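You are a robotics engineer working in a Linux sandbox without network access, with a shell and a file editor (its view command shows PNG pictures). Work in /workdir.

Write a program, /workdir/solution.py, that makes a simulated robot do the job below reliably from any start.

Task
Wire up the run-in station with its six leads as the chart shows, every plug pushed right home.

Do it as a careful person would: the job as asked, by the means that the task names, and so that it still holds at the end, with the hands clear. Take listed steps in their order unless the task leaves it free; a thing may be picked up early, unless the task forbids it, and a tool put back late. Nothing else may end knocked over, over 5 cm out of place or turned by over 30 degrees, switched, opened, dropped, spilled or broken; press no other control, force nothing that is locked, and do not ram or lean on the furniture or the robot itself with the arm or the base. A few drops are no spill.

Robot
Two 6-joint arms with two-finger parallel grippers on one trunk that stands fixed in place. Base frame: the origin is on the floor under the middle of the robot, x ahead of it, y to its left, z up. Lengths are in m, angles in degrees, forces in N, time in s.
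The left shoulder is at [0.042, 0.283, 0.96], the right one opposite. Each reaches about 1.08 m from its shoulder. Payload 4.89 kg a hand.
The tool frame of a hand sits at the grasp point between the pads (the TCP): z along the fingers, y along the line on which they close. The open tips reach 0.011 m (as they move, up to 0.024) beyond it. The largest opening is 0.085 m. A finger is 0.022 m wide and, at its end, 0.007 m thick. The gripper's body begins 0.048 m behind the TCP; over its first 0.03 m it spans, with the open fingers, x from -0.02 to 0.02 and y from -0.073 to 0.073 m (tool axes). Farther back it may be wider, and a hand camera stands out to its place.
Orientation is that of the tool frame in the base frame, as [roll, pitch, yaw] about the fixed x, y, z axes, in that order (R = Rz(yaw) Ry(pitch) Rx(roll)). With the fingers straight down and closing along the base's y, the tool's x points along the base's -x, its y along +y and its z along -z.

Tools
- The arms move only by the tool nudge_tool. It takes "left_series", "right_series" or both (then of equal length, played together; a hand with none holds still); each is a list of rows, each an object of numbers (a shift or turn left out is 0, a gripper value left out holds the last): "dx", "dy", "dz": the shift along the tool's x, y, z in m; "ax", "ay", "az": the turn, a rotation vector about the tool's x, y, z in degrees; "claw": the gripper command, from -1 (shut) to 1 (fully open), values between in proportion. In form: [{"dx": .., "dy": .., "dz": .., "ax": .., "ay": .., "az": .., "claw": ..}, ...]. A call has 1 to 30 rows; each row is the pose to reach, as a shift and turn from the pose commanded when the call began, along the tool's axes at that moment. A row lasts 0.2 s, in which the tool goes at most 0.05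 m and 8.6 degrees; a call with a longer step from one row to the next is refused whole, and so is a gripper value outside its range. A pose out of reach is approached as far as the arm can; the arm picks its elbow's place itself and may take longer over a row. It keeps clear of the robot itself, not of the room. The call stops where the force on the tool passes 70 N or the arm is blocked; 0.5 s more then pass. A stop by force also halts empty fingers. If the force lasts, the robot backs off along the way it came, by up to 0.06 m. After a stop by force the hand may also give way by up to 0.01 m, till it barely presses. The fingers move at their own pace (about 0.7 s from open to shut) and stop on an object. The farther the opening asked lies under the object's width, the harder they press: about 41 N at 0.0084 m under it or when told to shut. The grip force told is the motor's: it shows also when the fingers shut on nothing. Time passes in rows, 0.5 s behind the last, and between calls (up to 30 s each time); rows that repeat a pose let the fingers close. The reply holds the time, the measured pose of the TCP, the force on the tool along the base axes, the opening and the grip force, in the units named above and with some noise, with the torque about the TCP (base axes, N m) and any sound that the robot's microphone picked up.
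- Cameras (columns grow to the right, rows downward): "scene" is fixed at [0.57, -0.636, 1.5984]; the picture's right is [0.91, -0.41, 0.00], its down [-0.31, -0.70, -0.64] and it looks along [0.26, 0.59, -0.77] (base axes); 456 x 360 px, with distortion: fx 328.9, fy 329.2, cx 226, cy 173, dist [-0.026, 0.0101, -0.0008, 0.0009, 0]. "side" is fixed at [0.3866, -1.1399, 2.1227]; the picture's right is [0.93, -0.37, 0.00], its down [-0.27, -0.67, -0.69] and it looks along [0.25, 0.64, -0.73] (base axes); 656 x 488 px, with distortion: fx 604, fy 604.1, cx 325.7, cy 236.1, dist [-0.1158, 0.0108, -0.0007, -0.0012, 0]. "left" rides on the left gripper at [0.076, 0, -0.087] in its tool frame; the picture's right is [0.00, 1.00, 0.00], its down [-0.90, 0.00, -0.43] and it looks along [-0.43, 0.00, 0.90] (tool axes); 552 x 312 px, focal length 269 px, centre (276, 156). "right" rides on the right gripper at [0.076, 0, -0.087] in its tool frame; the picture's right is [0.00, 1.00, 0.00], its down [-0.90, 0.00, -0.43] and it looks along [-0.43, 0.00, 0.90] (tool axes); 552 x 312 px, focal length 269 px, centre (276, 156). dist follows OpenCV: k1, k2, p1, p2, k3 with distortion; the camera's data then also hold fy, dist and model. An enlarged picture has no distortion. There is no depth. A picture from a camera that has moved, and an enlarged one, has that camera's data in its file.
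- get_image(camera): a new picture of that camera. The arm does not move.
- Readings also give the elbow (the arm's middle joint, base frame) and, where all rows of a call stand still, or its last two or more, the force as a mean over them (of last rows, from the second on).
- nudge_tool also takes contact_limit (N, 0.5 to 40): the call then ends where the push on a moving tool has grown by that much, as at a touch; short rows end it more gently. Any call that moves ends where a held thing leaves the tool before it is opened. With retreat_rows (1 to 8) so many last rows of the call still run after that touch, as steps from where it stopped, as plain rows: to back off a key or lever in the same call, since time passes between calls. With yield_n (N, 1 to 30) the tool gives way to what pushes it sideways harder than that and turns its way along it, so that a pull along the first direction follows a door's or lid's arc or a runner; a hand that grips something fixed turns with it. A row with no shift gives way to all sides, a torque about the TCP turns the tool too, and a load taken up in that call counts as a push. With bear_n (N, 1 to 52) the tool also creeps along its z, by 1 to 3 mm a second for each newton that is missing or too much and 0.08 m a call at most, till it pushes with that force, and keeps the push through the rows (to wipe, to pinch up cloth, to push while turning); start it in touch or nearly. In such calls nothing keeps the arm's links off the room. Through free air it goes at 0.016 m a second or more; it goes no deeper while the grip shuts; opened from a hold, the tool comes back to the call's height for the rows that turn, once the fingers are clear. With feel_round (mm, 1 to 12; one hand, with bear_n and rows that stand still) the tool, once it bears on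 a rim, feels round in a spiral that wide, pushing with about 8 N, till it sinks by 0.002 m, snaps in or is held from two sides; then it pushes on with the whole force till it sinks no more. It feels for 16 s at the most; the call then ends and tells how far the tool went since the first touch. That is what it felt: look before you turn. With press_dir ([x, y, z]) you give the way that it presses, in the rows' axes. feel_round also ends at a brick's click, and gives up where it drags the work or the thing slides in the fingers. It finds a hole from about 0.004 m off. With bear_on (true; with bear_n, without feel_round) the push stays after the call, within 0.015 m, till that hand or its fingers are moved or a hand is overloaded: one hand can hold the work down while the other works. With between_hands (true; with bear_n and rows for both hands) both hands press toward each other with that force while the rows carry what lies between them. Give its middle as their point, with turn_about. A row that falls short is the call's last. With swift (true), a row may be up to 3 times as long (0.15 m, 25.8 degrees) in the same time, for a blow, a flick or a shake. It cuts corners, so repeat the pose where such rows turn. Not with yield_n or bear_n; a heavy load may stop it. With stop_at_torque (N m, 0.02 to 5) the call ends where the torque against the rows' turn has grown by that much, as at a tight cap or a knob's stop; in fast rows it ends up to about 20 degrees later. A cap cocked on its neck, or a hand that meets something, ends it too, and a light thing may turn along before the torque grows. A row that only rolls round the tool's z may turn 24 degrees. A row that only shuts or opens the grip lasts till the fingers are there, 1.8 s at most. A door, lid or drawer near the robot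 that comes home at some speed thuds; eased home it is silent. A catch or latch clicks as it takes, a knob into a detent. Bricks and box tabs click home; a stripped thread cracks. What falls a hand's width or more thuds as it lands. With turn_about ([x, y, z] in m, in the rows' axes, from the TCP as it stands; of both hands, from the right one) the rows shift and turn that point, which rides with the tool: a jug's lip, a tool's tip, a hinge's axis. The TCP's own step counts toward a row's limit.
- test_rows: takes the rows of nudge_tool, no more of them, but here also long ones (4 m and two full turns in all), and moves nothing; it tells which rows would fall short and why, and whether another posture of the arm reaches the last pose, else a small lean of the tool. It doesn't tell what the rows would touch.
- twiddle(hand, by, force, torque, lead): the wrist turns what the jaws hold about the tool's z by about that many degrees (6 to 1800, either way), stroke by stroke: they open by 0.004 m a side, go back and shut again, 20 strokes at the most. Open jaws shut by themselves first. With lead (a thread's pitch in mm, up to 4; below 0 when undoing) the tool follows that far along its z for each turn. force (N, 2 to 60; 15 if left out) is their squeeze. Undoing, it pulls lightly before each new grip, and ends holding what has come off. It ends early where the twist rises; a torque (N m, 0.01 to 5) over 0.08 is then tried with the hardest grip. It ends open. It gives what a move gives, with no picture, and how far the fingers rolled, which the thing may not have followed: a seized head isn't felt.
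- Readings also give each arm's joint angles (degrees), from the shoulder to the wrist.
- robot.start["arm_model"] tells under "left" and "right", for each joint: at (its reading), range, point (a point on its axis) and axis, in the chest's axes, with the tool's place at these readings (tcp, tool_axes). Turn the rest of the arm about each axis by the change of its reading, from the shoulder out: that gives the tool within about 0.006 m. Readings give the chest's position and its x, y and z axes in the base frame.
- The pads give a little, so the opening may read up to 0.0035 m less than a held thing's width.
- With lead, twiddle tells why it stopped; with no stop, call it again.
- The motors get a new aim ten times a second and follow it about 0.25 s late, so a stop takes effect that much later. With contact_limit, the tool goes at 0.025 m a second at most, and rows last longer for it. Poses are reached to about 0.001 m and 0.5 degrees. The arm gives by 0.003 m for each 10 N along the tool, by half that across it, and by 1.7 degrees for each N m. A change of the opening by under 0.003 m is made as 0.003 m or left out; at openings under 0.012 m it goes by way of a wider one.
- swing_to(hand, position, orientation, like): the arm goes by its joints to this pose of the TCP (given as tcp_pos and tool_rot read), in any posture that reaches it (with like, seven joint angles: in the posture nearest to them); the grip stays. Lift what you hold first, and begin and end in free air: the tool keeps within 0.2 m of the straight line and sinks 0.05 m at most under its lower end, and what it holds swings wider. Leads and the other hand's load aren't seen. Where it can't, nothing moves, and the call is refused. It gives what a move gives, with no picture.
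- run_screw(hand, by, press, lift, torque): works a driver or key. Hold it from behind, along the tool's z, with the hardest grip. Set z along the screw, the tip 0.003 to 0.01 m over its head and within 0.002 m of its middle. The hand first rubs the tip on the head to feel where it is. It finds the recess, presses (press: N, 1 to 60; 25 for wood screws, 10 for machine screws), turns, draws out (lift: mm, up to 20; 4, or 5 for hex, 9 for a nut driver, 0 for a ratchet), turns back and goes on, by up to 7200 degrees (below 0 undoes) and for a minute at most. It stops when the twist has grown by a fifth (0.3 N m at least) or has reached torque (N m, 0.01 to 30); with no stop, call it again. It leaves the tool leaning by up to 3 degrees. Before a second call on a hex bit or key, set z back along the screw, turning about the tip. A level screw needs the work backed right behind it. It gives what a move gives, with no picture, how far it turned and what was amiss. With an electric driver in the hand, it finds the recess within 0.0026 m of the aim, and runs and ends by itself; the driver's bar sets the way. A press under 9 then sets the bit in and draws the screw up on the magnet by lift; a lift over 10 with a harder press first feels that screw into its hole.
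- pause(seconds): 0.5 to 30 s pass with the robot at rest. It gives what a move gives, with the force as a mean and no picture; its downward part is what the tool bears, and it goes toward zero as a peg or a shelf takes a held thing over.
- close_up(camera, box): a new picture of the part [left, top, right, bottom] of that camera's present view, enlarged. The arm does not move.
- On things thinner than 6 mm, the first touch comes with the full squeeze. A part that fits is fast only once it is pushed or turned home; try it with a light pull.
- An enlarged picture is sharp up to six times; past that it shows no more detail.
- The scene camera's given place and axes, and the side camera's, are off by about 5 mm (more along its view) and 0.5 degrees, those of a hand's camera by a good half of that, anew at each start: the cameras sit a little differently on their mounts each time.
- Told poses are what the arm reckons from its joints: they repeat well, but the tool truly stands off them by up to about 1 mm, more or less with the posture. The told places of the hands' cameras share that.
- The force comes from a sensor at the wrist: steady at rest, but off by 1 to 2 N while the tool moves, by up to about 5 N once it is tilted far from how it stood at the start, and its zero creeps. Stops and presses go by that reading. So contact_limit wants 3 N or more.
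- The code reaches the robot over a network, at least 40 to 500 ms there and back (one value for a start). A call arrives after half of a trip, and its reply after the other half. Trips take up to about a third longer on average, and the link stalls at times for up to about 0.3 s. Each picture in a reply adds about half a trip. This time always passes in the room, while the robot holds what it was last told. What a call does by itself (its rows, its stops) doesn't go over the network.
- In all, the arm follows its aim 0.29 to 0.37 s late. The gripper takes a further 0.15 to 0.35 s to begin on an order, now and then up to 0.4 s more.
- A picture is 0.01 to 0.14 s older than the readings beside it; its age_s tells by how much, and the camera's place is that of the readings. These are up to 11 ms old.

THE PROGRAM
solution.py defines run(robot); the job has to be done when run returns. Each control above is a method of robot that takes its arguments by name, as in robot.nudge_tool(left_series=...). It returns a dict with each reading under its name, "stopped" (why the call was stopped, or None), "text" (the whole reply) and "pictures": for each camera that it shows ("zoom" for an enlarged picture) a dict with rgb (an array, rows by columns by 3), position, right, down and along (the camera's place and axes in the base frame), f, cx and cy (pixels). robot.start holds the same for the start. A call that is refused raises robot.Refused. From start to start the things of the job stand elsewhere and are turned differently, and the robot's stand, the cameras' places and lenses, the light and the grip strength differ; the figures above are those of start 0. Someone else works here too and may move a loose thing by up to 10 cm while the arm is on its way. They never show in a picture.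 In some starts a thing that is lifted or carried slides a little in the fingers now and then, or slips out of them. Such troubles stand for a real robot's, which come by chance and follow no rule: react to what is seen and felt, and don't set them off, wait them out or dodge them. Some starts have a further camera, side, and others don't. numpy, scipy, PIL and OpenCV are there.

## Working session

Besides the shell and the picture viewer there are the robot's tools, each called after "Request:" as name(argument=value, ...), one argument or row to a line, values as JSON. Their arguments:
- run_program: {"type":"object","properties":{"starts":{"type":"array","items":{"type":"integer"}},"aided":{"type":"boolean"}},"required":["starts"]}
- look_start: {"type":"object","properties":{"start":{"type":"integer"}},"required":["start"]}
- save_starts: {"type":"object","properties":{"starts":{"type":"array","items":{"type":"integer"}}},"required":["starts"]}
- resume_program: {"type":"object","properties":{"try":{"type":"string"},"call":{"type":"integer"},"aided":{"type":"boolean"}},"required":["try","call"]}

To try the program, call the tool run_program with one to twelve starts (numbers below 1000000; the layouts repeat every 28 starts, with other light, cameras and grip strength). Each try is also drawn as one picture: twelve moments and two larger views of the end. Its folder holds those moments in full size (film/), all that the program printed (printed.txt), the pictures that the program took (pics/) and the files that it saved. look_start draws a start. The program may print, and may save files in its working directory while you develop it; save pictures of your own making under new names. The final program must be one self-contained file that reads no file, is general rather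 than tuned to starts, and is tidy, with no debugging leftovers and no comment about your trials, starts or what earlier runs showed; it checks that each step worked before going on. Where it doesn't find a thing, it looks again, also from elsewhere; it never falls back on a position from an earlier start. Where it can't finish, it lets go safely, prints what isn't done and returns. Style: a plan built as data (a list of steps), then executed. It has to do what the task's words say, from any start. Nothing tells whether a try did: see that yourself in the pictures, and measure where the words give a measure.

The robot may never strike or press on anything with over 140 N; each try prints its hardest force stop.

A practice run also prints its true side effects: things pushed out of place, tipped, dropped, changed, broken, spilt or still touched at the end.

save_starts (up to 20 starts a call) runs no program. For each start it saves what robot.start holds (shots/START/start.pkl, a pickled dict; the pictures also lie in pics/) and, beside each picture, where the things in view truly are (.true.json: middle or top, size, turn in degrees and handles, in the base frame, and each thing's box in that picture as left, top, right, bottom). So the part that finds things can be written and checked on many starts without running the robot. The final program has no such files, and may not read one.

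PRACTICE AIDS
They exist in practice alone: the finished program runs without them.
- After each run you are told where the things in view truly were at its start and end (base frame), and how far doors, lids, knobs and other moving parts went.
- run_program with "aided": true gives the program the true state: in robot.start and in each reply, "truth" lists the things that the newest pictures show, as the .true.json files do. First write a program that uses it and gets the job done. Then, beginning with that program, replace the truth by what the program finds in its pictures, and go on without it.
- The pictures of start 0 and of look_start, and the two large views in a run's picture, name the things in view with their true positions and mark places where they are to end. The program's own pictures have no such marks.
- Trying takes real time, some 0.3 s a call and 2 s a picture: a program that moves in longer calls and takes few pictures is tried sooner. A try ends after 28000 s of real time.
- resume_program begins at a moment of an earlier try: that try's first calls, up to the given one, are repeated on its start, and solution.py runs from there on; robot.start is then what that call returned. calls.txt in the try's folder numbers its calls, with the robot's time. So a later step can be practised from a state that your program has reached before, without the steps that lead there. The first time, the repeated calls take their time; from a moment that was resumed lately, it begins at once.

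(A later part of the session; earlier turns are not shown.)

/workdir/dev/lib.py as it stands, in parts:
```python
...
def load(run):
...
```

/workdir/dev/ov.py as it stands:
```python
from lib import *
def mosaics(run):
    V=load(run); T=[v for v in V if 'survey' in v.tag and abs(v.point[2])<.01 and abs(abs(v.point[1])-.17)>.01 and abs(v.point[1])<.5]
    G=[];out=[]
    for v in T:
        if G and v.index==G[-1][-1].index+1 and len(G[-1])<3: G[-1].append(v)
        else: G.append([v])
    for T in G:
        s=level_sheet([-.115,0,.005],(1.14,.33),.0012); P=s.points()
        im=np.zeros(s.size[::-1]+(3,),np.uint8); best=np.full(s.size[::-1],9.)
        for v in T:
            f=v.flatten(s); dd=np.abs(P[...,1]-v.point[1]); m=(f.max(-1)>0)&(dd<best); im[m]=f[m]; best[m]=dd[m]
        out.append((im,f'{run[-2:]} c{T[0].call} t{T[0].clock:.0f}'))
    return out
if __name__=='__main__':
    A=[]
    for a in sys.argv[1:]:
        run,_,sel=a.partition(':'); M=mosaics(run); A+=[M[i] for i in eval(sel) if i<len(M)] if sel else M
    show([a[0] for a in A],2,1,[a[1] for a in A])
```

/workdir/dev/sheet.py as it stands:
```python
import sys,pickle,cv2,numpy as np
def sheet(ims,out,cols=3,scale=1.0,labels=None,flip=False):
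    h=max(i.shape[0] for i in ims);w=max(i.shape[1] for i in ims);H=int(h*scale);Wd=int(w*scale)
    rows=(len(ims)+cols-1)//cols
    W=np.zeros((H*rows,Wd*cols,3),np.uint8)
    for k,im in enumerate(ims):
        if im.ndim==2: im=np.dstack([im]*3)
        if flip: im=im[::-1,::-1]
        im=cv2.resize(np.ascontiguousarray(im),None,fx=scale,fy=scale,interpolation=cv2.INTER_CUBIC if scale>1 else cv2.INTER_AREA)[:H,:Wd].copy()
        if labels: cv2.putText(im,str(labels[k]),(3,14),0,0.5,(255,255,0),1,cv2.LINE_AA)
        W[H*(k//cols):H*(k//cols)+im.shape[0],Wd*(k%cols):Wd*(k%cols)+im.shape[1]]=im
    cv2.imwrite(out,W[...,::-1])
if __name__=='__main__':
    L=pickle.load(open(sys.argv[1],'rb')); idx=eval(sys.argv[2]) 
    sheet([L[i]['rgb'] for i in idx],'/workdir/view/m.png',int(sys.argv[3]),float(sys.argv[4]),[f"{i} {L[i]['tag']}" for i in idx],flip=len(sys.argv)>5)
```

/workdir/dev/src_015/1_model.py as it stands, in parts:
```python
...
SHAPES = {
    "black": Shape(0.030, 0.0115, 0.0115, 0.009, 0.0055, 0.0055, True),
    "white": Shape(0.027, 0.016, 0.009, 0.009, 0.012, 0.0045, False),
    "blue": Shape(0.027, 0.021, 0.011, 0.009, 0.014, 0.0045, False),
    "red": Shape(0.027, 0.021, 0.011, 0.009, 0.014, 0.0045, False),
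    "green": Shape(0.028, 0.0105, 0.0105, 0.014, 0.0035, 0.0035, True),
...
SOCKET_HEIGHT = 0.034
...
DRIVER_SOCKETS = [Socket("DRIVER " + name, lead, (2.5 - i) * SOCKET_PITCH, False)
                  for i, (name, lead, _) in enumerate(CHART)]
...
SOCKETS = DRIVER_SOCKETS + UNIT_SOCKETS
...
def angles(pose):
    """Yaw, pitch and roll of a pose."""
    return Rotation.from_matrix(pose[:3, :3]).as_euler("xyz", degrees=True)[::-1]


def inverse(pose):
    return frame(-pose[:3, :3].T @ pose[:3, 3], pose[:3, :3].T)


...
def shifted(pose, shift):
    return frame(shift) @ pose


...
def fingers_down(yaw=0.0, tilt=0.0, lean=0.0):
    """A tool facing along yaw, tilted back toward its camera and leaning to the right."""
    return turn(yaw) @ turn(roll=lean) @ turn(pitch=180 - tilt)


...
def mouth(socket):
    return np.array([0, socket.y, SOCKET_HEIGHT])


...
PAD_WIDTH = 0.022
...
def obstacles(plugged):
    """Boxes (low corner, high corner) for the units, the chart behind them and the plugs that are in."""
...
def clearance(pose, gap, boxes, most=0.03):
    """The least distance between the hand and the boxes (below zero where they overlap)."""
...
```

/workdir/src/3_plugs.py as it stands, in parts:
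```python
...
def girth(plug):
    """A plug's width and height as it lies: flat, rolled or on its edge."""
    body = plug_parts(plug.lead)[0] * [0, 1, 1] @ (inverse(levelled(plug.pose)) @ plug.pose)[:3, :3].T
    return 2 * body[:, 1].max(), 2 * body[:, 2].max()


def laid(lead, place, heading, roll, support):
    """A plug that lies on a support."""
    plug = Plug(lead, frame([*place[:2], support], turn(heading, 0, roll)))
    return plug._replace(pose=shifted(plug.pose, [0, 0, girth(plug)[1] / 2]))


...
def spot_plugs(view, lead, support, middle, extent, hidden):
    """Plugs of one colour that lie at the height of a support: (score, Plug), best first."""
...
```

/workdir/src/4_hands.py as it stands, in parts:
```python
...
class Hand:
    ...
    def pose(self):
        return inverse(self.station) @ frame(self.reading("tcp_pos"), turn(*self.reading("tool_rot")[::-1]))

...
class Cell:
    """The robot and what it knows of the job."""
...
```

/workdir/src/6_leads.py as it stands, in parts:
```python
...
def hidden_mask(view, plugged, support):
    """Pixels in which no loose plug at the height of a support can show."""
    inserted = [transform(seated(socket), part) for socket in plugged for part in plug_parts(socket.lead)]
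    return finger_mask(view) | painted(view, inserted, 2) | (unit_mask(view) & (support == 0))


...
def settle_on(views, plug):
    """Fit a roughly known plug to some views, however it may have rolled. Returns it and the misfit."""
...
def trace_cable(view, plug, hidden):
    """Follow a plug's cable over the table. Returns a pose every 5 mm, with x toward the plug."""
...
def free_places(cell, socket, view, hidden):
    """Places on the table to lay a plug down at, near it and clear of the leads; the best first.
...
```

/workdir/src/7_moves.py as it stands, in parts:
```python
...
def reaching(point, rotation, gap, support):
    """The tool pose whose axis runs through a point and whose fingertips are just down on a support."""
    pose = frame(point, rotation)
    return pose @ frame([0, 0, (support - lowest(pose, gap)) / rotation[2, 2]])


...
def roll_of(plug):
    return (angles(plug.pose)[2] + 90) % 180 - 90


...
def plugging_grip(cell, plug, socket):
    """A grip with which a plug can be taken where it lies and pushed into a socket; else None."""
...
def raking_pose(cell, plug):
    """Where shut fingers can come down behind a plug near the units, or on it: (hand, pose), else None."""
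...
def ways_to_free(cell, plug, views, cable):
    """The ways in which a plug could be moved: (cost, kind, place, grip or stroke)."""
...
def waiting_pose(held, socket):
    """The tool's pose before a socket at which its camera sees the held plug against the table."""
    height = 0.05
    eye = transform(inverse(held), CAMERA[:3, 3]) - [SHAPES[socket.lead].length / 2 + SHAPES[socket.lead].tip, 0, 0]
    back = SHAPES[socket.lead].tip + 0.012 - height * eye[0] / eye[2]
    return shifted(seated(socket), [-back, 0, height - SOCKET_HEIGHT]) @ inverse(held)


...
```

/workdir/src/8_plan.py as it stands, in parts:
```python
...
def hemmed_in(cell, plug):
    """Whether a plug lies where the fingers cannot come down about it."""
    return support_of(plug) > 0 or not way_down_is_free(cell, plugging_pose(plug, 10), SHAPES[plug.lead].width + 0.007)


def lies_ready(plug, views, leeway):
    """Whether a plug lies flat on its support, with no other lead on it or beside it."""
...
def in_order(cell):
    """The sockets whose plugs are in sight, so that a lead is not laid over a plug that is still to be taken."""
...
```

```bash
cd /workdir/dev && cat > t11.py <<'EOF'
from lib import *
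V=load('015_start29')
class R: 
    start={}
cell=Cell(R); cell.hands=cell.both; cell.located=True
for h in cell.both: h.station=V[60].station
k=57; views=V[k-2:k]; over=V[57]; print(over.tag)
F=spot_plugs(views[1],'blue',0,views[1].point,(.14,.14),hidden_mask(views[1],(),0))
plug,m=settle_on(views,F[0][1]); print(plug.pose[:3,3]*1e3,angles(plug.pose),m,girth(plug),roll_of(plug))
s=SOCKETS[2]; cell.loose[s]=plug
hid=hidden_mask(over,(),0); cable=trace_cable(over,plug,hid)
t=time.time(); W=ways_to_free(cell,plug,views+[over],cable); print([(round(w[0]),w[1]) for w in W],time.time()-t)
t=time.time(); P=free_places(cell,s,over,hid); print(P[0][:3,3]*1e3,angles(P[0]),time.time()-t)
print(lies_ready(plug,views,1),hemmed_in(cell,plug),in_order(cell))
for s in SOCKETS:
    p=laid(s.lead,[-.15,.1],90,0,0); g=plugging_grip(cell,p,s); held=inverse(g.pose)@p.pose
    w=waiting_pose(held,s); print(s.name,(w@held)[:3,3]*1e3,round(angles(held)[1]),end=' | ')
    gap=.016; place=mouth(s)-[SHAPES[s.lead].length+.003+PAD_WIDTH/2,0,0]
    print([round(clearance(shifted(reaching(place,fingers_down(0,t),gap,SOCKET_HEIGHT-.005),[.003,0,0]),gap,obstacles(set(SOCKETS)-{s}),.005)*1e3,1) for t in (0,5,10,15,20)])
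t=time.time(); print(raking_pose(cell,laid('green',[-.012,-.28],90,0,0)) is not None,time.time()-t)
cell.plugged=set(DRIVER_SOCKETS); t=time.time(); r=raking_pose(cell,laid('green',[-.03,.0],90,0,0)); print(r and angles(r[1]),time.time()-t)
EOF
python t11.py
```

```text
look<set_free<connect
[-122.4   93.5    8.1] [63.8 -0.5  4.5] 0.1956282615430307 (np.float64(0.021801089292653376), np.float64(0.012619284323926897)) 4.5170698425203
[(8, 'body'), (13, 'body'), (22, 'body'), (21, 'body'), (22, 'body'), (26, 'body'), (237, 'cable'), (256, 'cable'), (170, 'cable'), (288, 'cable'), (301, 'cable'), (390, 'cable'), (346, 'cable'), (354, 'cable'), (452, 'cable'), (517, 'cable'), (360, 'cable'), (279, 'cable'), (309, 'cable')] 0.07505130767822266
[-205.   133.5    5.5] [63.8  0.   0. ] 0.02826237678527832
crowding 47.25 11.25 1.8
False False [Socket(name='DRIVER OUT 1', lead='blue', y=0.019, pale=False)]
DRIVER POWER [-101.3   95.    50. ] -10 | [5.0, 5.0, 5.0, 5.0, 5.0]
DRIVER SCAN [-99.1  57.   50. ] -10 | [5.0, 5.0, 5.0, 5.0, 5.0]
DRIVER OUT 1 [-99.8  19.   50. ] -10 | [5.0, 5.0, 5.0, 5.0, 5.0]
DRIVER OUT 2 [-99.8 -19.   50. ] -10 | [5.0, 5.0, 5.0, 5.0, 5.0]
DRIVER LAMP [-107.7  -57.    50. ] -10 | [5.0, 5.0, 5.0, 5.0, 5.0]
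DRIVER NET [-105.1  -95.    50. ] -10 | [5.0, 5.0, 5.0, 5.0, 5.0]
POWER UNIT [-101.3  385.    50. ] -10 | [5.0, 5.0, 5.0, 5.0, 5.0]
READER [-99.1 285.   50. ] -10 | [5.0, 5.0, 5.0, 5.0, 5.0]
DOCK B [ -99.8 -183.    50. ] -10 | [5.0, 5.0, 5.0, 5.0, 5.0]
DOCK A [-99.8 183.   50. ] -10 | [5.0, 5.0, 5.0, 5.0, 5.0]
LAMP [-118.4 -280.    50. ] -15 | [np.float64(-1.0), 5.0, 5.0, 5.0, 5.0]
NETWORK [-105.1 -372.    50. ] -10 | [5.0, 5.0, 5.0, 5.0, 5.0]
True 0.04090237617492676
[180.  50. 180.] 0.24414968490600586
```

Request:
run_program(
  starts=[56,57,58,59,60,61,63,64],
  aided=true,
)

```text
start 56: the program ran to its end; ended at 1774 s after 897 calls; force stops 0; side effects: none; picture: runs/016_start56/film.png
truly, at the start (base frame, m): black station lead middle [0.689, 0.108, 0.743]; black lead plug middle [0.699, 0.373, 0.746], turned -2.0 degrees; black lead plug middle [0.678, -0.157, 0.746], turned 178.0 degrees; white station lead middle [0.78, 0.182, 0.742]; white lead plug middle [0.812, 0.446, 0.744], turned -7.0 degrees; white lead plug middle [0.747, -0.081, 0.744], turned 173.0 degrees; blue station lead middle [0.851, -0.172, 0.743]; blue lead plug middle [0.847, 0.094, 0.745], turned 1.0 degrees; blue lead plug middle [0.855, -0.437, 0.745], turned -179.0 degrees; red station lead middle [0.825, 0.058, 0.743]; red lead plug middle [0.859, 0.322, 0.745], turned -7.0 degrees; red lead plug middle [0.795, -0.206, 0.745], turned 173.0 degrees; green station lead middle [0.87, -0.087, 0.743]; green lead plug middle [0.862, 0.181, 0.745], turned 1.0 degrees; green lead plug middle [0.876, -0.354, 0.745], turned -179.0 degrees; yellow station lead middle [0.726, -0.096, 0.743]
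truly, at the end (base frame, m): black station lead middle [0.728, 0.058, 0.751]; black lead plug middle [0.684, 0.271, 0.746], turned -4.0 degrees; black lead plug middle [0.874, 0.045, 0.774], turned -89.0 degrees; white station lead middle [0.761, 0.076, 0.748]; white lead plug middle [0.786, 0.307, 0.744], turned -14.0 degrees; white lead plug middle [0.874, 0.007, 0.774], turned -89.0 degrees; blue station lead middle [0.834, -0.139, 0.749]; blue lead plug middle [0.839, -0.028, 0.757], turned -127.0 degrees; blue lead plug middle [0.846, -0.391, 0.75], turned -80.0 degrees; red station lead middle [0.775, 0.02, 0.753]; red lead plug middle [0.756, 0.257, 0.745], turned 1.0 degrees; red lead plug middle [0.874, -0.069, 0.774], turned -90.0 degrees; green station lead middle [0.865, -0.087, 0.743]; green lead plug middle [0.864, 0.181, 0.746], turned -2.0 degrees; green lead plug middle [0.878, -0.354, 0.746], turned -176.0 degrees; yellow station lead middle [0.721, -0.13, 0.751]
Not done: the blue lead is not home in DRIVER OUT 1.
Not done: the green lead is not home in DRIVER LAMP.
Not done: the black lead is not home in POWER UNIT.
Not done: the white lead is not home in READER.
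Not done: the blue lead is not home in DOCK B.
Not done: the red lead is not home in DOCK A.
Not done: the green lead is not home in LAMP.
Not done: the yellow lead is not home in NETWORK.
t 1774 snaps 4 {'rake': 38, 'move aside': 4, 'felt': 1, 'from behind': 1, 'SETBACK': 10}

start 57: the program ran to its end; ended at 1927 s after 846 calls; force stops 0; side effects: none; picture: runs/016_start57/film.png
truly, at the start (base frame, m): black station lead middle [0.677, 0.075, 0.743]; black lead plug middle [0.665, 0.339, 0.746], turned 3.0 degrees; black lead plug middle [0.689, -0.19, 0.746], turned -177.0 degrees; white station lead middle [0.762, 0.107, 0.743]; white lead plug middle [0.792, 0.371, 0.744], turned -2.0 degrees; white lead plug middle [0.732, -0.156, 0.744], turned 174.0 degrees; blue station lead middle [0.773, -0.066, 0.744]; blue lead plug middle [0.752, 0.198, 0.745], turned 4.0 degrees; blue lead plug middle [0.78, -0.331, 0.745], turned 176.0 degrees; red station lead middle [0.778, 0.162, 0.744]; red lead plug middle [0.751, 0.426, 0.745], turned 5.0 degrees; red lead plug middle [0.798, -0.103, 0.748], turned -176.0 degrees; green station lead middle [0.809, -0.171, 0.743]; green lead plug middle [0.813, 0.098, 0.745], turned -2.0 degrees; green lead plug middle [0.8, -0.438, 0.745], turned 174.0 degrees; yellow station lead middle [0.766, 0.0, 0.743]
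truly, at the end (base frame, m): black station lead middle [0.702, 0.289, 0.755]; black lead plug middle [0.824, 0.435, 0.774], turned -90.0 degrees; black lead plug middle [0.824, 0.145, 0.774], turned -90.0 degrees; white station lead middle [0.719, 0.134, 0.749]; white lead plug middle [0.824, 0.334, 0.774], turned -89.0 degrees; white lead plug middle [0.73, -0.124, 0.744], turned -170.0 degrees; blue station lead middle [0.745, -0.079, 0.76]; blue lead plug middle [0.824, 0.069, 0.774], turned -90.0 degrees; blue lead plug middle [0.824, -0.133, 0.774], turned -89.0 degrees; red station lead middle [0.721, 0.115, 0.754]; red lead plug middle [0.824, 0.234, 0.774], turned -92.0 degrees; red lead plug middle [0.824, 0.031, 0.774], turned -89.0 degrees; green station lead middle [0.763, -0.102, 0.755]; green lead plug middle [0.827, -0.007, 0.774], turned 90.0 degrees; green lead plug middle [0.827, -0.23, 0.774], turned -90.0 degrees; yellow station lead middle [0.75, -0.136, 0.762]
Not done: the white lead is not home in DRIVER SCAN.
t 1927 snaps 11 {'rake': 15, 'move aside': 4, 'felt': 4, 'from behind': 1, 'SETBACK': 10}

start 58: the program ran to its end; ended at 1889 s after 935 calls; force stops 0; side effects: none; picture: runs/016_start58/film.png
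truly, at the start (base frame, m): black station lead middle [0.571, -0.418, 0.743]; black lead plug middle [0.772, -0.246, 0.746], turned -52.0 degrees; black lead plug middle [0.366, -0.585, 0.746], turned 126.0 degrees; white station lead middle [0.684, -0.324, 0.743]; white lead plug middle [0.903, -0.175, 0.744], turned -56.0 degrees; white lead plug middle [0.454, -0.454, 0.744], turned 116.0 degrees; blue station lead middle [0.527, -0.641, 0.743]; blue lead plug middle [0.71, -0.45, 0.745], turned -49.0 degrees; blue lead plug middle [0.332, -0.821, 0.745], turned 131.0 degrees; red station lead middle [0.62, -0.464, 0.743]; red lead plug middle [0.823, -0.293, 0.745], turned -50.0 degrees; red lead plug middle [0.418, -0.636, 0.745], turned 130.0 degrees; green station lead middle [0.444, -0.684, 0.743]; green lead plug middle [0.653, -0.518, 0.746], turned -55.0 degrees; green lead plug middle [0.243, -0.861, 0.745], turned 129.0 degrees; yellow station lead middle [0.54, -0.493, 0.743]
truly, at the end (base frame, m): black station lead middle [0.703, -0.395, 0.773]; black lead plug middle [0.889, -0.275, 0.774], turned -131.0 degrees; black lead plug middle [0.684, -0.48, 0.774], turned -131.0 degrees; white station lead middle [0.637, -0.398, 0.758]; white lead plug middle [0.82, -0.346, 0.774], turned -134.0 degrees; white lead plug middle [0.658, -0.507, 0.774], turned -133.0 degrees; blue station lead middle [0.492, -0.542, 0.752]; blue lead plug middle [0.632, -0.534, 0.774], turned -135.0 degrees; blue lead plug middle [0.489, -0.677, 0.774], turned 47.0 degrees; red station lead middle [0.587, -0.43, 0.754]; red lead plug middle [0.748, -0.418, 0.773], turned -135.0 degrees; red lead plug middle [0.605, -0.561, 0.774], turned -134.0 degrees; green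 station lead middle [0.426, -0.564, 0.756]; green lead plug middle [0.58, -0.589, 0.774], turned -135.0 degrees; green lead plug middle [0.422, -0.747, 0.774], turned -135.0 degrees; yellow station lead middle [0.472, -0.593, 0.765]
Not done: the yellow lead is not home in NETWORK.
t 1889 snaps 11 {'rake': 16, 'move aside': 12, 'felt': 2, 'SETBACK': 10}

start 59: the program ran to its end; ended at 1448 s after 657 calls; force stops 0; side effects: none; picture: runs/016_start59/film.png
truly, at the start (base frame, m): black station lead middle [0.694, -0.068, 0.744]; black lead plug middle [0.659, 0.194, 0.746], turned 7.0 degrees; black lead plug middle [0.737, -0.329, 0.746], turned -174.0 degrees; white station lead middle [0.683, -0.047, 0.743]; white lead plug middle [0.7, 0.216, 0.744], turned -1.0 degrees; white lead plug middle [0.691, -0.307, 0.744], turned -168.0 degrees; blue station lead middle [0.759, -0.188, 0.743]; blue lead plug middle [0.739, 0.074, 0.746], turned 17.0 degrees; blue lead plug middle [0.75, -0.453, 0.745], turned 179.0 degrees; red station lead middle [0.777, 0.073, 0.743]; red lead plug middle [0.806, 0.337, 0.745], turned -6.0 degrees; red lead plug middle [0.745, -0.19, 0.745], turned 173.0 degrees; green station lead middle [0.784, -0.114, 0.745]; green lead plug middle [0.711, 0.136, 0.748], turned 35.0 degrees; green lead plug middle [0.8, -0.38, 0.745], turned -179.0 degrees; yellow station lead middle [0.685, -0.189, 0.744]
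truly, at the end (base frame, m): black station lead middle [0.753, 0.084, 0.763]; black lead plug middle [0.824, 0.285, 0.774], turned -89.0 degrees; black lead plug middle [0.824, -0.005, 0.774], turned -89.0 degrees; white station lead middle [0.753, -0.002, 0.757]; white lead plug middle [0.824, 0.184, 0.774], turned -87.0 degrees; white lead plug middle [0.824, -0.043, 0.773], turned -90.0 degrees; blue station lead middle [0.74, -0.148, 0.756]; blue lead plug middle [0.824, -0.081, 0.775], turned -91.0 degrees; blue lead plug middle [0.824, -0.283, 0.774], turned -89.0 degrees; red station lead middle [0.695, -0.029, 0.75]; red lead plug middle [0.824, 0.083, 0.775], turned -91.0 degrees; red lead plug middle [0.824, -0.12, 0.773], turned -88.0 degrees; green station lead middle [0.767, -0.201, 0.758]; green lead plug middle [0.827, -0.157, 0.774], turned -90.0 degrees; green lead plug middle [0.827, -0.38, 0.774], turned 91.0 degrees; yellow station lead middle [0.741, -0.283, 0.755]
All twelve plugs are home.
t 1448 snaps 12 {'rake': 1, 'move aside': 9, 'felt': 5, 'brushed': 1, 'from behind': 1, 'SETBACK': 2}

start 60: the program ran to its end; ended at 1928 s after 745 calls; force stops 0; side effects: none; picture: runs/016_start60/film.png
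truly, at the start (base frame, m): black station lead middle [0.628, 0.044, 0.743]; black lead plug middle [0.623, 0.309, 0.746], turned 1.0 degrees; black lead plug middle [0.63, -0.221, 0.746], turned -179.0 degrees; white station lead middle [0.783, 0.071, 0.743]; white lead plug middle [0.759, 0.335, 0.744], turned 6.0 degrees; white lead plug middle [0.797, -0.194, 0.747], turned -177.0 degrees; blue station lead middle [0.773, -0.198, 0.743]; blue lead plug middle [0.758, 0.066, 0.745], turned 8.0 degrees; blue lead plug middle [0.771, -0.464, 0.745], turned 179.0 degrees; red station lead middle [0.807, -0.103, 0.743]; red lead plug middle [0.825, 0.161, 0.745], turned -4.0 degrees; red lead plug middle [0.755, -0.362, 0.746], turned 163.0 degrees; green station lead middle [0.8, -0.242, 0.744]; green lead plug middle [0.724, 0.008, 0.745], turned 33.0 degrees; green lead plug middle [0.812, -0.508, 0.745], turned 179.0 degrees; yellow station lead middle [0.699, -0.262, 0.743]
truly, at the end (base frame, m): black station lead middle [0.702, 0.138, 0.757]; black lead plug middle [0.824, 0.285, 0.774], turned -90.0 degrees; black lead plug middle [0.824, -0.005, 0.774], turned -90.0 degrees; white station lead middle [0.715, 0.02, 0.749]; white lead plug middle [0.824, 0.185, 0.774], turned -90.0 degrees; white lead plug middle [0.733, -0.181, 0.747], turned -112.0 degrees; blue station lead middle [0.752, -0.182, 0.758]; blue lead plug middle [0.824, -0.08, 0.774], turned -93.0 degrees; blue lead plug middle [0.824, -0.283, 0.774], turned -89.0 degrees; red station lead middle [0.734, -0.084, 0.762]; red lead plug middle [0.823, 0.083, 0.774], turned 90.0 degrees; red lead plug middle [0.823, -0.119, 0.773], turned -89.0 degrees; green station lead middle [0.704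, -0.255, 0.757]; green lead plug middle [0.827, -0.157, 0.774], turned -91.0 degrees; green lead plug middle [0.827, -0.38, 0.774], turned 89.0 degrees; yellow station lead middle [0.725, -0.291, 0.761]
Not done: the white lead is not home in DRIVER SCAN.
t 1928 snaps 11 {'rake': 7, 'move aside': 5, 'felt': 2, 'brushed': 2, 'SETBACK': 10}

start 61: the program ran to its end; ended at 1682 s after 835 calls; force stops 0; side effects: none; picture: runs/016_start61/film.png
truly, at the start (base frame, m): black station lead middle [0.672, 0.036, 0.743]; black lead plug middle [0.665, 0.301, 0.746], turned 2.0 degrees; black lead plug middle [0.685, -0.229, 0.746], turned -178.0 degrees; white station lead middle [0.699, 0.181, 0.743]; white lead plug middle [0.7, 0.447, 0.744], turned -3.0 degrees; white lead plug middle [0.721, -0.082, 0.745], turned -171.0 degrees; blue station lead middle [0.814, -0.161, 0.743]; blue lead plug middle [0.827, 0.104, 0.745], turned -2.0 degrees; blue lead plug middle [0.809, -0.427, 0.745], turned 179.0 degrees; red station lead middle [0.787, 0.069, 0.746]; red lead plug middle [0.765, 0.333, 0.745], turned 6.0 degrees; red lead plug middle [0.822, -0.191, 0.747], turned -160.0 degrees; green station lead middle [0.803, -0.226, 0.758]; green lead plug middle [0.894, -0.017, 0.811], turned 124.0 degrees; green lead plug middle [0.788, -0.487, 0.745], turned 177.0 degrees; yellow station lead middle [0.71, -0.061, 0.743]
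truly, at the end (base frame, m): black station lead middle [0.728, 0.204, 0.756]; black lead plug middle [0.824, 0.385, 0.774], turned -90.0 degrees; black lead plug middle [0.824, 0.095, 0.773], turned -90.0 degrees; white station lead middle [0.737, 0.113, 0.754]; white lead plug middle [0.824, 0.285, 0.774], turned -90.0 degrees; white lead plug middle [0.824, 0.056, 0.774], turned -88.0 degrees; blue station lead middle [0.736, -0.085, 0.754]; blue lead plug middle [0.824, 0.119, 0.745], turned -15.0 degrees; blue lead plug middle [0.824, -0.183, 0.774], turned -90.0 degrees; red station lead middle [0.695, 0.088, 0.751]; red lead plug middle [0.824, 0.183, 0.774], turned -90.0 degrees; red lead plug middle [0.824, -0.02, 0.773], turned -88.0 degrees; green station lead middle [0.745, -0.148, 0.758]; green lead plug middle [0.827, -0.057, 0.774], turned -89.0 degrees; green lead plug middle [0.827, -0.28, 0.774], turned -90.0 degrees; yellow station lead middle [0.768, -0.163, 0.76]
Not done: the blue lead is not home in DRIVER OUT 1.
t 1682 snaps 11 {'rake': 18, 'move aside': 9, 'felt': 2, 'SETBACK': 10}

start 63: the program ran to its end; ended at 1814 s after 854 calls; force stops 0; side effects: none; picture: runs/016_start63/film.png
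truly, at the start (base frame, m): black station lead middle [0.693, 0.231, 0.743]; black lead plug middle [0.745, 0.491, 0.746], turned -9.0 degrees; black lead plug middle [0.64, -0.029, 0.746], turned 169.0 degrees; white station lead middle [0.749, 0.183, 0.743]; white lead plug middle [0.701, 0.443, 0.744], turned 6.0 degrees; white lead plug middle [0.815, -0.074, 0.744], turned -169.0 degrees; blue station lead middle [0.765, -0.103, 0.743]; blue lead plug middle [0.8, 0.16, 0.745], turned -10.0 degrees; blue lead plug middle [0.74, -0.367, 0.745], turned 175.0 degrees; red station lead middle [0.734, 0.052, 0.743]; red lead plug middle [0.704, 0.315, 0.748], turned 9.0 degrees; red lead plug middle [0.74, -0.213, 0.747], turned 179.0 degrees; green station lead middle [0.749, -0.015, 0.744]; green lead plug middle [0.779, 0.248, 0.745], turned 0.0 degrees; green lead plug middle [0.722, -0.278, 0.745], turned -174.0 degrees; yellow station lead middle [0.671, -0.182, 0.744]
truly, at the end (base frame, m): black station lead middle [0.746, 0.183, 0.763]; black lead plug middle [0.824, 0.384, 0.774], turned -88.0 degrees; black lead plug middle [0.824, 0.094, 0.774], turned -88.0 degrees; white station lead middle [0.694, 0.178, 0.755]; white lead plug middle [0.824, 0.285, 0.774], turned -91.0 degrees; white lead plug middle [0.824, 0.058, 0.773], turned -91.0 degrees; blue station lead middle [0.727, -0.091, 0.753]; blue lead plug middle [0.824, 0.019, 0.774], turned -91.0 degrees; blue lead plug middle [0.824, -0.183, 0.773], turned -89.0 degrees; red station lead middle [0.72, 0.045, 0.753]; red lead plug middle [0.824, 0.183, 0.774], turned -90.0 degrees; red lead plug middle [0.823, -0.02, 0.775], turned -87.0 degrees; green station lead middle [0.744, -0.099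, 0.761]; green lead plug middle [0.827, -0.057, 0.774], turned -91.0 degrees; green lead plug middle [0.826, -0.28, 0.774], turned -90.0 degrees; yellow station lead middle [0.702, -0.238, 0.754]
All twelve plugs are home.
t 1814 snaps 12 {'rake': 8, 'move aside': 11, 'felt': 3, 'brushed': 1, 'from behind': 2, 'SETBACK': 9}

start 64: the program ran to its end; ended at 1476 s after 771 calls; force stops 0; side effects: none; picture: runs/016_start64/film.png
truly, at the start (base frame, m): black station lead middle [0.632, 0.057, 0.743]; black lead plug middle [0.65, 0.32, 0.746], turned -4.0 degrees; black lead plug middle [0.611, -0.205, 0.746], turned -176.0 degrees; white station lead middle [0.726, -0.091, 0.742]; white lead plug middle [0.702, 0.173, 0.744], turned 5.0 degrees; white lead plug middle [0.75, -0.356, 0.744], turned -175.0 degrees; blue station lead middle [0.797, -0.283, 0.743]; blue lead plug middle [0.81, -0.019, 0.747], turned -7.0 degrees; blue lead plug middle [0.814, -0.547, 0.745], turned -176.0 degrees; red station lead middle [0.787, 0.042, 0.743]; red lead plug middle [0.749, 0.305, 0.745], turned 5.0 degrees; red lead plug middle [0.813, -0.219, 0.747], turned 173.0 degrees; green station lead middle [0.826, -0.188, 0.743]; green lead plug middle [0.822, 0.08, 0.745], turned 1.0 degrees; green lead plug middle [0.828, -0.456, 0.745], turned -179.0 degrees; yellow station lead middle [0.63, -0.171, 0.744]
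truly, at the end (base frame, m): black station lead middle [0.664, 0.083, 0.75]; black lead plug middle [0.651, 0.315, 0.746], turned -5.0 degrees; black lead plug middle [0.824, -0.005, 0.774], turned -90.0 degrees; white station lead middle [0.729, -0.091, 0.742]; white lead plug middle [0.702, 0.173, 0.744], turned 5.0 degrees; white lead plug middle [0.75, -0.356, 0.744], turned -174.0 degrees; blue station lead middle [0.747, -0.268, 0.748]; blue lead plug middle [0.824, -0.081, 0.774], turned -90.0 degrees; blue lead plug middle [0.762, -0.524, 0.745], turned 176.0 degrees; red station lead middle [0.701, 0.025, 0.749]; red lead plug middle [0.739, 0.262, 0.747], turned -29.0 degrees; red lead plug middle [0.824, -0.119, 0.775], turned -91.0 degrees; green station lead middle [0.826, -0.188, 0.743]; green lead plug middle [0.822, 0.08, 0.745], turned 1.0 degrees; green lead plug middle [0.829, -0.456, 0.746], turned -179.0 degrees; yellow station lead middle [0.636, -0.17, 0.743]
Not done: the white lead is not home in DRIVER SCAN.
Not done: the green lead is not home in DRIVER LAMP.
Not done: the yellow lead is not home in DRIVER NET.
Not done: the black lead is not home in POWER UNIT.
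Not done: the white lead is not home in READER.
Not done: the blue lead is not home in DOCK B.
Not done: the red lead is not home in DOCK A.
Not done: the green lead is not home in LAMP.
Not done: the yellow lead is not home in NETWORK.
t 1476 snaps 3 {'rake': 29, 'move aside': 3, 'felt': 3, 'SETBACK': 10}
```

```bash
cd /workdir/runs && for s in 56 57 58 59 60 61 63 64; do echo "== $s"; grep -E "SETBACK" 016_start$s/notes.txt | cut -d' ' -f1,4- | cut -c1-60 | paste -sd';' | sed 's/the //g'; done; grep -E "rake|examined" 016_start56/notes.txt | grep -v ways | head -24 | cut -c1-90; grep -E "rake" 016_start56/moves.txt | head -12 | cut -c1-150
```

```text
== 56
88 something is in fingers' way;144 something is in fingers' way;225 blue plug stays hemmed in;265 something is in fingers' way;324 something is in fingers' way;359 something is in fingers' way;455 green plug stays hemmed in;551 green plug stays hemmed in;647 green plug stays hemmed in;895 something is in fingers' way
== 57
129 something is in fingers' way;201 something is in fingers' way;248 something is in fingers' way;296 something is in fingers' way;477 something is in fingers' way;577 fingers did not shut on lead alone;752 white plug is no longer where it was;782 white plug cannot be got at;815 white plug has moved;845 white plug cannot be got at
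== 58
150 something is in fingers' way;191 something is in fingers' way;233 something is in fingers' way;323 green plug is no longer where it was;754 lead could not be carried all way;828 lead could not be carried all way;853 lead could not be carried all way;878 lead could not be carried all way;903 lead could not be carried all way;928 lead could not be carried all way
== 59
148 something lies under fingers;166 blue plug has moved
== 60
90 something is in fingers' way;150 something lies under fingers;185 something lies under fingers;246 red plug is no longer where it was;274 fingers did not shut on lead alone;299 white plug has moved;355 white plug has moved;436 white plug has moved;709 lead could not be carried all way;742 fingers did not shut on lead alone
== 61
78 something is in fingers' way;141 something is in fingers' way;203 something is in fingers' way;228 something is in fingers' way;323 something is in fingers' way;572 something is in fingers' way;751 something is in fingers' way;770 something is in fingers' way;814 something is in fingers' way;833 something is in fingers' way
== 63
96 something is in fingers' way;132 something is in fingers' way;151 something is in fingers' way;184 white plug is no longer where it was;316 something lies under fingers;331 yellow plug is out of sight;345 yellow plug is out of sight;359 yellow plug is out of sight;400 yellow plug is out of sight
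== 64
129 something is in fingers' way;164 something is in fingers' way;212 red plug is no longer where it was;333 green plug stays hemmed in;429 green plug stays hemmed in;499 something is in fingers' way;533 something is in fingers' way;568 something is in fingers' way;604 something is in fingers' way;769 something is in fingers' way
41 v20 examined blue [-41.8 143.8   7.2] [89.9 -0.1 -9.3] True 0.14
47 v21 rake blue 3.8 False 28
53 v23 examined blue [-70.2 141.9   7.6] [95.5  0.5 -7.9] True 0.15
58 v25 examined blue [ -33.7 -388.     7.7] [-88.5   0.5   8.8] True 0.16
64 v26 rake blue 19.0 True 36
70 v28 examined blue [ -33.8 -387.7    7.3] [-87.9   2.3   8.3] True 0.16
76 v29 rake blue 18.0 True 36
82 v31 examined blue [ -33.7 -387.8    7.1] [-88.9  -1.5   8.4] True 0.16
87 v32 rake blue 21.0 True 36
101 v37 examined blue [ -33.7 -387.8    7.4] [-88.4   0.5   8.2] True 0.17
107 v38 rake blue 17.3 True 36
113 v40 examined blue [ -33.9 -388.     7.1] [-88.8  -0.9   8.9] True 0.15
119 v41 rake blue 15.2 True 36
125 v43 examined blue [ -33.8 -387.9    7.6] [-88.6  -0.4   8.4] True 0.15
131 v44 rake blue 17.8 True 36
137 v46 examined blue [ -33.7 -387.8    7.1] [-88.4   0.2   8.3] True 0.15
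143 v47 rake blue 20.1 True 36
157 v52 examined blue [ -33.7 -387.7    7.9] [-88.6   0.3   9.3] True 0.15
163 v53 rake blue 17.5 True 36
169 v55 examined blue [ -33.7 -387.8    7.3] [-88.7  -0.5   8.3] True 0.16
175 v56 rake blue 15.2 True 36
181 v58 examined blue [ -33.7 -387.8    6.9] [-88.5  -0.3   8.8] True 0.15
187 v59 rake blue 18.4 True 36
193 v61 examined blue [ -33.8 -387.9    7. ] [-88.7  -0.6   8.7] True 0.15
44 72.0 l travel<rake [-57.3 143.1 107.2] [-0.2  0.1  0. ] F [-0.3  0.9  0.4] g 0.0 30.1
45 76.2 l rake<set_free [-17.7 144.4  47.9] [-0.2 -0.1 -0.1] F [-0.2  0.9 -0.6] g 0.0 30.0
46 77.2 l touch_down<rake [-16.8 143.3  44.1] [-0.2 -0.1 -0.1] F [0.1 0.3 0.2] g 0.0 29.8
47 80.2 l touch_down<rake [-18.1 144.1  27.3] [ 0.3 -0.1 -0.1] F [-0.2  0.5  2. ] g 0.0 29.5 stopped in row 12 (left hand): the force on the tool chan
48 82.8 l rake<set_free [-48.8 144.2  28.8] [ 0.3 -0.1 -0.1] F [0.2 0.1 0.4] g 0.0 30.1
49 84.7 l rake<set_free [-68.9 143.9 108.4] [ 0.3 -0.1 -0.1] F [-0.4  0.4 -0.1] g 0.0 29.6
61 109.3 r travel<rake [ -53.5 -387.4  107.8] [-0.   0.1  0.1] F [-0.4  0.3 -0.7] g 0.0 20.3
62 113.6 r rake<set_free [ -14.3 -387.6   47.9] [-0.   0.1 -0. ] F [-0.6  0.6 -0.5] g 0.0 21.2
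63 114.6 r touch_down<rake [ -13.1 -387.8   45. ] [-0.  0. -0.] F [-0.3  0.   0.2] g 0.0 20.5
64 115.9 r touch_down<rake [ -13.6 -387.8   42.5] [-0.  0. -0.] F [-0.3  0.1 -0.3] g 0.0 20.8 stopped in row 4 (right hand): the force on the tool cha
65 118.7 r rake<set_free [ -52.4 -388.    40.8] [-0.  0. -0.] F [ 0.1  0.9 -1. ] g 0.0 20.3
66 120.4 r rake<set_free [ -72.7 -388.   120.6] [-0.  0. -0.] F [ 0.1  0.4 -0.4] g 0.0 20.1
```

```bash
cd /workdir/dev && cat > rakes.py <<'EOF'
import sys,glob,re
def nums(s): return [float(x) for x in re.findall(r'-?\d+\.?\d*(?:e-?\d+)?',s)]
for d in sorted(sum([glob.glob(f'/workdir/runs/{a}*') for a in sys.argv[1:]],[])):
    N=[l.strip() for l in open(d+'/notes.txt')]; M={int(l.split()[0]):l for l in open(d+'/moves.txt')}
    last=None; seen=set()
    for i,l in enumerate(N):
        w=l.split()
        if w[2]=='examined': last=nums(l.split(w[3])[1])
        if w[2]=='rake':
            nxt=next((nums(m.split(w[3])[1]) for m in N[i+1:i+3] if m.split()[2]=='examined' and m.split()[3]==w[3]),None)
            m=nums(M[int(w[0])].split('[',1)[1])
            key=(w[3],round(last[0]/3),round(last[1]/9))
            if key in seen: continue
            seen.add(key)
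            print(d[-2:],w[0],w[3],'x,y',round(last[0]),round(last[1]),'hd',round(last[3]),'handx',m[0],'tilt',round(m[4]),round(m[5]),'touch',w[4],w[5][0],'stroke',w[6],'->',nxt and (round(nxt[0]-last[0]),round(nxt[5])))
EOF
python rakes.py 016
```

```text
56 47 blue x,y -42 144 hd 90 handx -18.1 tilt 0 0 touch 3.8 F stroke 28 -> (-28, -8)
56 64 blue x,y -34 -388 hd -88 handx -13.6 tilt 0 0 touch 19.0 T stroke 36 -> (0, 8)
56 264 green x,y -26 229 hd 92 handx -13.4 tilt 0 0 touch 20.9 T stroke 47 -> None
56 393 green x,y -13 -303 hd -89 handx -18.2 tilt 0 15 touch 10.3 T stroke 10 -> (0, 0)
56 894 green x,y -25 229 hd 89 handx -13.9 tilt 0 0 touch 18.3 T stroke 44 -> None
57 71 red x,y -40 -153 hd -85 handx -20.1 tilt 0 0 touch 3.6 F stroke 30 -> (-32, 5)
57 88 yellow x,y -36 214 hd 85 handx -19.3 tilt 0 0 touch 12.6 T stroke 34 -> (-24, -3)
57 104 green x,y -25 45 hd 88 handx -13.9 tilt 0 0 touch 16.2 T stroke 46 -> (0, 0)
57 722 green x,y -42 60 hd 112 handx -17.6 tilt 0 0 touch -0.0 F stroke 28 -> (-24, 0)
58 90 blue x,y -24 -396 hd -94 handx -13.7 tilt 0 0 touch 19.7 T stroke 46 -> (0, 9)
58 250 blue x,y -18 134 hd 85 handx -14.4 tilt 0 0 touch 11.1 T stroke 52 -> (-36, -6)
58 286 green x,y -10 44 hd 81 handx -14.6 tilt 0 0 touch 12.5 T stroke 16 -> (0, 0)
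58 711 blue x,y -38 -357 hd -95 handx -18.4 tilt 0 0 touch 11.2 T stroke 32 -> (-22, 8)
59 48 green x,y -39 -278 hd -89 handx -20.2 tilt 0 -30 touch -0.5 F stroke 31 -> (-34, 0)
60 48 white x,y -42 -94 hd -88 handx -20.5 tilt 0 0 touch 4.9 F stroke 28 -> (-29, 2)
60 89 red x,y -14 261 hd 86 handx -13.2 tilt 0 0 touch 20.1 T stroke 55 -> None
60 580 red x,y -46 202 hd 88 handx -20.3 tilt 0 0 touch 0.2 F stroke 24 -> (-26, 20)
61 77 red x,y -16 -191 hd -70 handx -13.8 tilt 0 0 touch 21.6 T stroke 54 -> None
61 129 blue x,y -12 95 hd 88 handx -13.8 tilt 0 0 touch 18.8 T stroke 58 -> (0, -4)
61 311 blue x,y -10 105 hd 82 handx -13.8 tilt 0 0 touch 18.4 T stroke 60 -> (0, 2)
61 739 blue x,y -15 120 hd 75 handx -13.8 tilt 0 0 touch 19.4 T stroke 55 -> (0, -5)
63 47 blue x,y -39 160 hd 79 handx -13.6 tilt 0 0 touch 19.3 T stroke 31 -> (0, -8)
63 131 white x,y -23 -74 hd -78 handx -14.5 tilt 0 0 touch 17.0 T stroke 47 -> None
64 63 blue x,y -28 82 hd 82 handx -13.6 tilt 0 0 touch 17.6 T stroke 42 -> (0, 12)
64 75 blue x,y -28 82 hd 82 handx -12.9 tilt 0 0 touch 21.0 T stroke 42 -> (0, 12)
64 111 blue x,y -40 83 hd 85 handx -19.7 tilt 0 0 touch 10.7 T stroke 30 -> (-17, -2)
64 128 red x,y -26 -122 hd -92 handx -13.8 tilt 0 0 touch 22.1 T stroke 44 -> None
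64 271 green x,y -16 177 hd 91 handx -13.5 tilt 0 0 touch 16.5 T stroke 28 -> (0, 0)
64 331 green x,y -16 178 hd 92 handx -14.2 tilt 0 0 touch 12.2 T stroke 28 -> None
64 532 green x,y -10 -354 hd -89 handx -13.7 tilt 0 0 touch 21.8 T stroke 14 -> None
```

```bash
cd /workdir/runs && awk '$1>=725 && $1<=853' 016_start58/notes.txt | grep -v survey | cut -c1-130; awk '$1>=750 && $1<=760 || $1>=822 && $1<=831' 016_start58/moves.txt | cut -c1-170; echo; awk '$1>=300 && $1<=345' 016_start63/notes.txt | grep -E "yellow|SETB" | cut -c1-130; cd ../dev; python ov.py 016_start58:"[-1]" 016_start63:"[5,-1]" 016_start57:"[-1]" 016_start60:"[-1,4]" 016_start61:"[0,-1]" 2>&1 | tail -3
```

```text
727 v177 in hand blue [-0.4 -0.  -0.2  0.1  0.   0.1] 0.1 [-4.1  0.  20.5] -10.1
729 v178 socket DOCK B [ 0.  -0.2 -0.2]
732 v178 entered -1.6 [-10.6   0.1   0.9] 0
733 v178 felt 5.9 [-3.1 -1.1  4. ] [-8.4  0.4 -1.3] 0
734 v178 pressed 26 6.0 [-0.9  1.1 -0.4] 0
735 v178 pressed 38 0.5 [-31.6  -0.6   4.1] 1
735 v178 pressed 18 0.5 [-31.6  -0.6   4.1] 1
739 v178 seated [-4.6 -0.  22.5] [ 2.  -0.6  2.9]
741 v178 STEP connect NETWORK 1516.9
745 v180 examined yellow [-187.4 -272.2    7.7] [-91.9  -0.7   3.1] True 0.12
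745 v180 crowding 0.0 0.0 1.3
748 v181 hover yellow [-1.3  0.2 -0.  -0.   0.   0.1] 0.19
750 v181 touch -0.0
752 v181 closed 14.8 32.7
754 v181 SETBACK the lead could not be carried all the way
766 v184 STEP connect READER 1564.4
770 v186 examined white [-98.2 331.3   6.3] [59.9 -1.1  2.8] True 0.12
770 v186 crowding 0.0 0.0 1.4
773 v187 hover white [-0.7 -0.  -0.   0.   0.   0. ] 0.11
775 v187 touch -0.1
777 v187 closed 16.0 33.0
780 v188 in hand white [ 0.5 -0.2  0.   0.2  1.7  0.3] 0.17 [-4.   0.  22.5] -9.6
782 v189 socket READER [ 0.  -0.1  0.4]
785 v189 entered 4.9 [-4.1  0.1  0. ] 0
786 v189 pressed 26 3.7 [-1.2  0.9  1.7] 1
787 v189 pressed 18 3.5 [-1.4  0.7  2.1] 1
788 v189 seated [-5.2  0.1 23.1] [-0.6  0.1  0.3]
790 v189 STEP connect LAMP 1612.9
794 v191 examined green [ -58.5 -388.6    7.6] [-79.4   0.1   0. ] True 0.07
794 v191 crowding 0.0 0.0 2.3
797 v192 hover green [-1.4  0.2 -0.  -0.  -0.  -0.1] 0.08
799 v192 touch 0.3
801 v192 closed 10.9 32.5
804 v193 in hand green [ 1.1 -0.   0.5  0.  -0.3  0. ] 0.12 [-3.6 -0.  23.4] -14.8
806 v194 socket LAMP [ 0.  -0.1  0.1]
809 v194 entered 12.7 [-1.3  0.1  0.4] 1
810 v194 pressed 18 4.2 [-0.8 -0.2 -0.7] 1
813 v194 seated [-5.   0.1 23.4] [-1.3  0.1 -0.4]
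815 v194 STEP connect NETWORK 1663.6
819 v196 examined yellow [ -94.5 -340.8    8.1] [-26.9  -0.6  -0.8] True 0.12
819 v196 crowding 0.0 0.0 2.0
822 v197 hover yellow [-0.9 -0.4 -0.   0.  -0.  -0.4] 0.11
824 v197 touch 0.1
826 v197 closed 15.1 32.6
828 v197 SETBACK the lead could not be carried all the way
840 v200 STEP connect NETWORK 1708.0
844 v202 examined yellow [ -89.5 -323.9    7.7] [-0.5 -0.6 -0.9] True 0.1
844 v202 crowding 0.0 0.0 1.6
847 v203 hover yellow [-0.9 -0.1 -0.   0.  -0.  -0.3] 0.11
849 v203 touch 0.1
851 v203 closed 14.8 32.6
853 v203 SETBACK the lead could not be carried all the way
750 1532.2 r touch_down<pick_up [-187.2 -262.7   25.5] [-91.9  -9.9  -0.2] F [-0.5  0.6  0. ] g 20.1 0.3 stopped in row 11 (right hand): the force on the tool changed by 
751 1533.3 r shut<pick_up [-187.4 -262.6   25.6] [-91.5 -10.2   0.2] F [-0.1  0.3  0.2] g 20.1 0.1
752 1535.2 r set_gap<shut [-187.1 -262.6   26.7] [-91.5 -10.2   0.2] F [-0.5  0.5  0. ] g 14.8 32.7
753 1539.0 r carry<carry_over [-187.5 -262.6  100.5] [-91.5 -10.2   0.2] F [-0.6  0.6 -1.3] g 14.8 32.8
754 1544.6 r carry<carry_over [-123.6 -353.1   98.2] [-13.4  -9.9   1. ] F [ 0.4  4.8 -0.1] g 15.1 33.2 stopped in row 12 (right hand): the force on the tool changed by a
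755 1545.7 r recover<attempt [-123.6 -352.9   98.5] [-13.3  -9.9   1. ] F [ 0.6  4.3 -0.4] g 15.1 33.3
756 1548.8 r touch_down<lay_down [-123.4 -354.    40.5] [-13.3  -9.9   0.9] F [ 0.8  3.6 -0.1] g 15.1 32.9
757 1551.0 r touch_down<lay_down [-123.5 -352.7   30.4] [-13.2 -10.    0.9] F [0.4 3.8 1.4] g 15.1 33.0 stopped in row 9 (right hand): the force on the tool changed by as
758 1552.1 r lay_down<recover [-123.4 -353.1   30.6] [-13.3 -10.    0.9] F [0.  4.  0.8] g 15.1 32.4
759 1554.5 r set_gap<let_go [-123.6 -354.3   30.1] [-13.3  -9.8   0.7] F [-0.1  0.6 -0.4] g 20.7 1.6
760 1556.4 r let_go<lay_down [-128.8 -352.4  110.2] [-13.4  -9.9   0.8] F [ 0.   1.8 -1.2] g 20.7 2.2
823 1676.0 r touch_down<pick_up [-103.2 -336.8   41.2] [-27.2  -9.8   0.2] F [-0.2 -0.8  0.1] g 19.6 0.1
824 1678.7 r touch_down<pick_up [-103.3 -336.9   25.6] [-27.2  -9.8   0.2] F [0.8 0.4 0.6] g 19.6 0.0 stopped in row 10 (right hand): the force on the tool changed by as 
825 1679.8 r shut<pick_up [-103.3 -336.9   26.7] [-27.2  -9.8   0.2] F [-0.3 -0.1 -0.1] g 19.6 0.0
826 1681.7 r set_gap<shut [-103.3 -336.8   26.8] [-27.2  -9.8   0.2] F [0.  0.3 0.1] g 15.1 32.6
827 1685.5 r carry<carry_over [-103.8 -336.4  100.1] [-27.2  -9.8   0.2] F [-0.6  0.5 -0.7] g 15.1 32.9
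828 1687.6 r carry<carry_over [-109.3 -357.8   99.8] [-7.1 -9.8  0.2] F [ 0.9  5.7 -1.1] g 15.1 33.0 stopped in row 4 (right hand): the force on the tool changed by as mu
829 1688.7 r recover<attempt [-109.3 -357.8   99.8] [-7.1 -9.8  0.2] F [ 0.7  6.2 -1.6] g 15.1 33.1
830 1692.0 r touch_down<lay_down [-108.8 -358.1   40.8] [-7.  -9.8  0.1] F [0.4 4.  0.4] g 15.1 32.7
831 1694.5 r touch_down<lay_down [-109.4 -357.5   26.6] [-7.  -9.8  0.1] F [1.  4.1 0. ] g 15.1 32.4 stopped in row 10 (right hand): the force on the tool changed by as m

303 v85 examined yellow [-155.9   84.7    6.3] [82.7 -0.9 -2.9] True 0.26
309 v87 hover yellow [ 0.5  0.4  0.  -0.1  0.  -0.6] 0.25
316 v87 SETBACK something lies under the fingers
331 v93 survey yellow [[184, 30, 72, -105], [-147, -447, 6, -82]]
331 v93 SETBACK the yellow plug is out of sight
345 v99 survey yellow [[184, 30, 72, -112], [-147, -447, 6, -82]]
345 v99 SETBACK the yellow plug is out of sight
```

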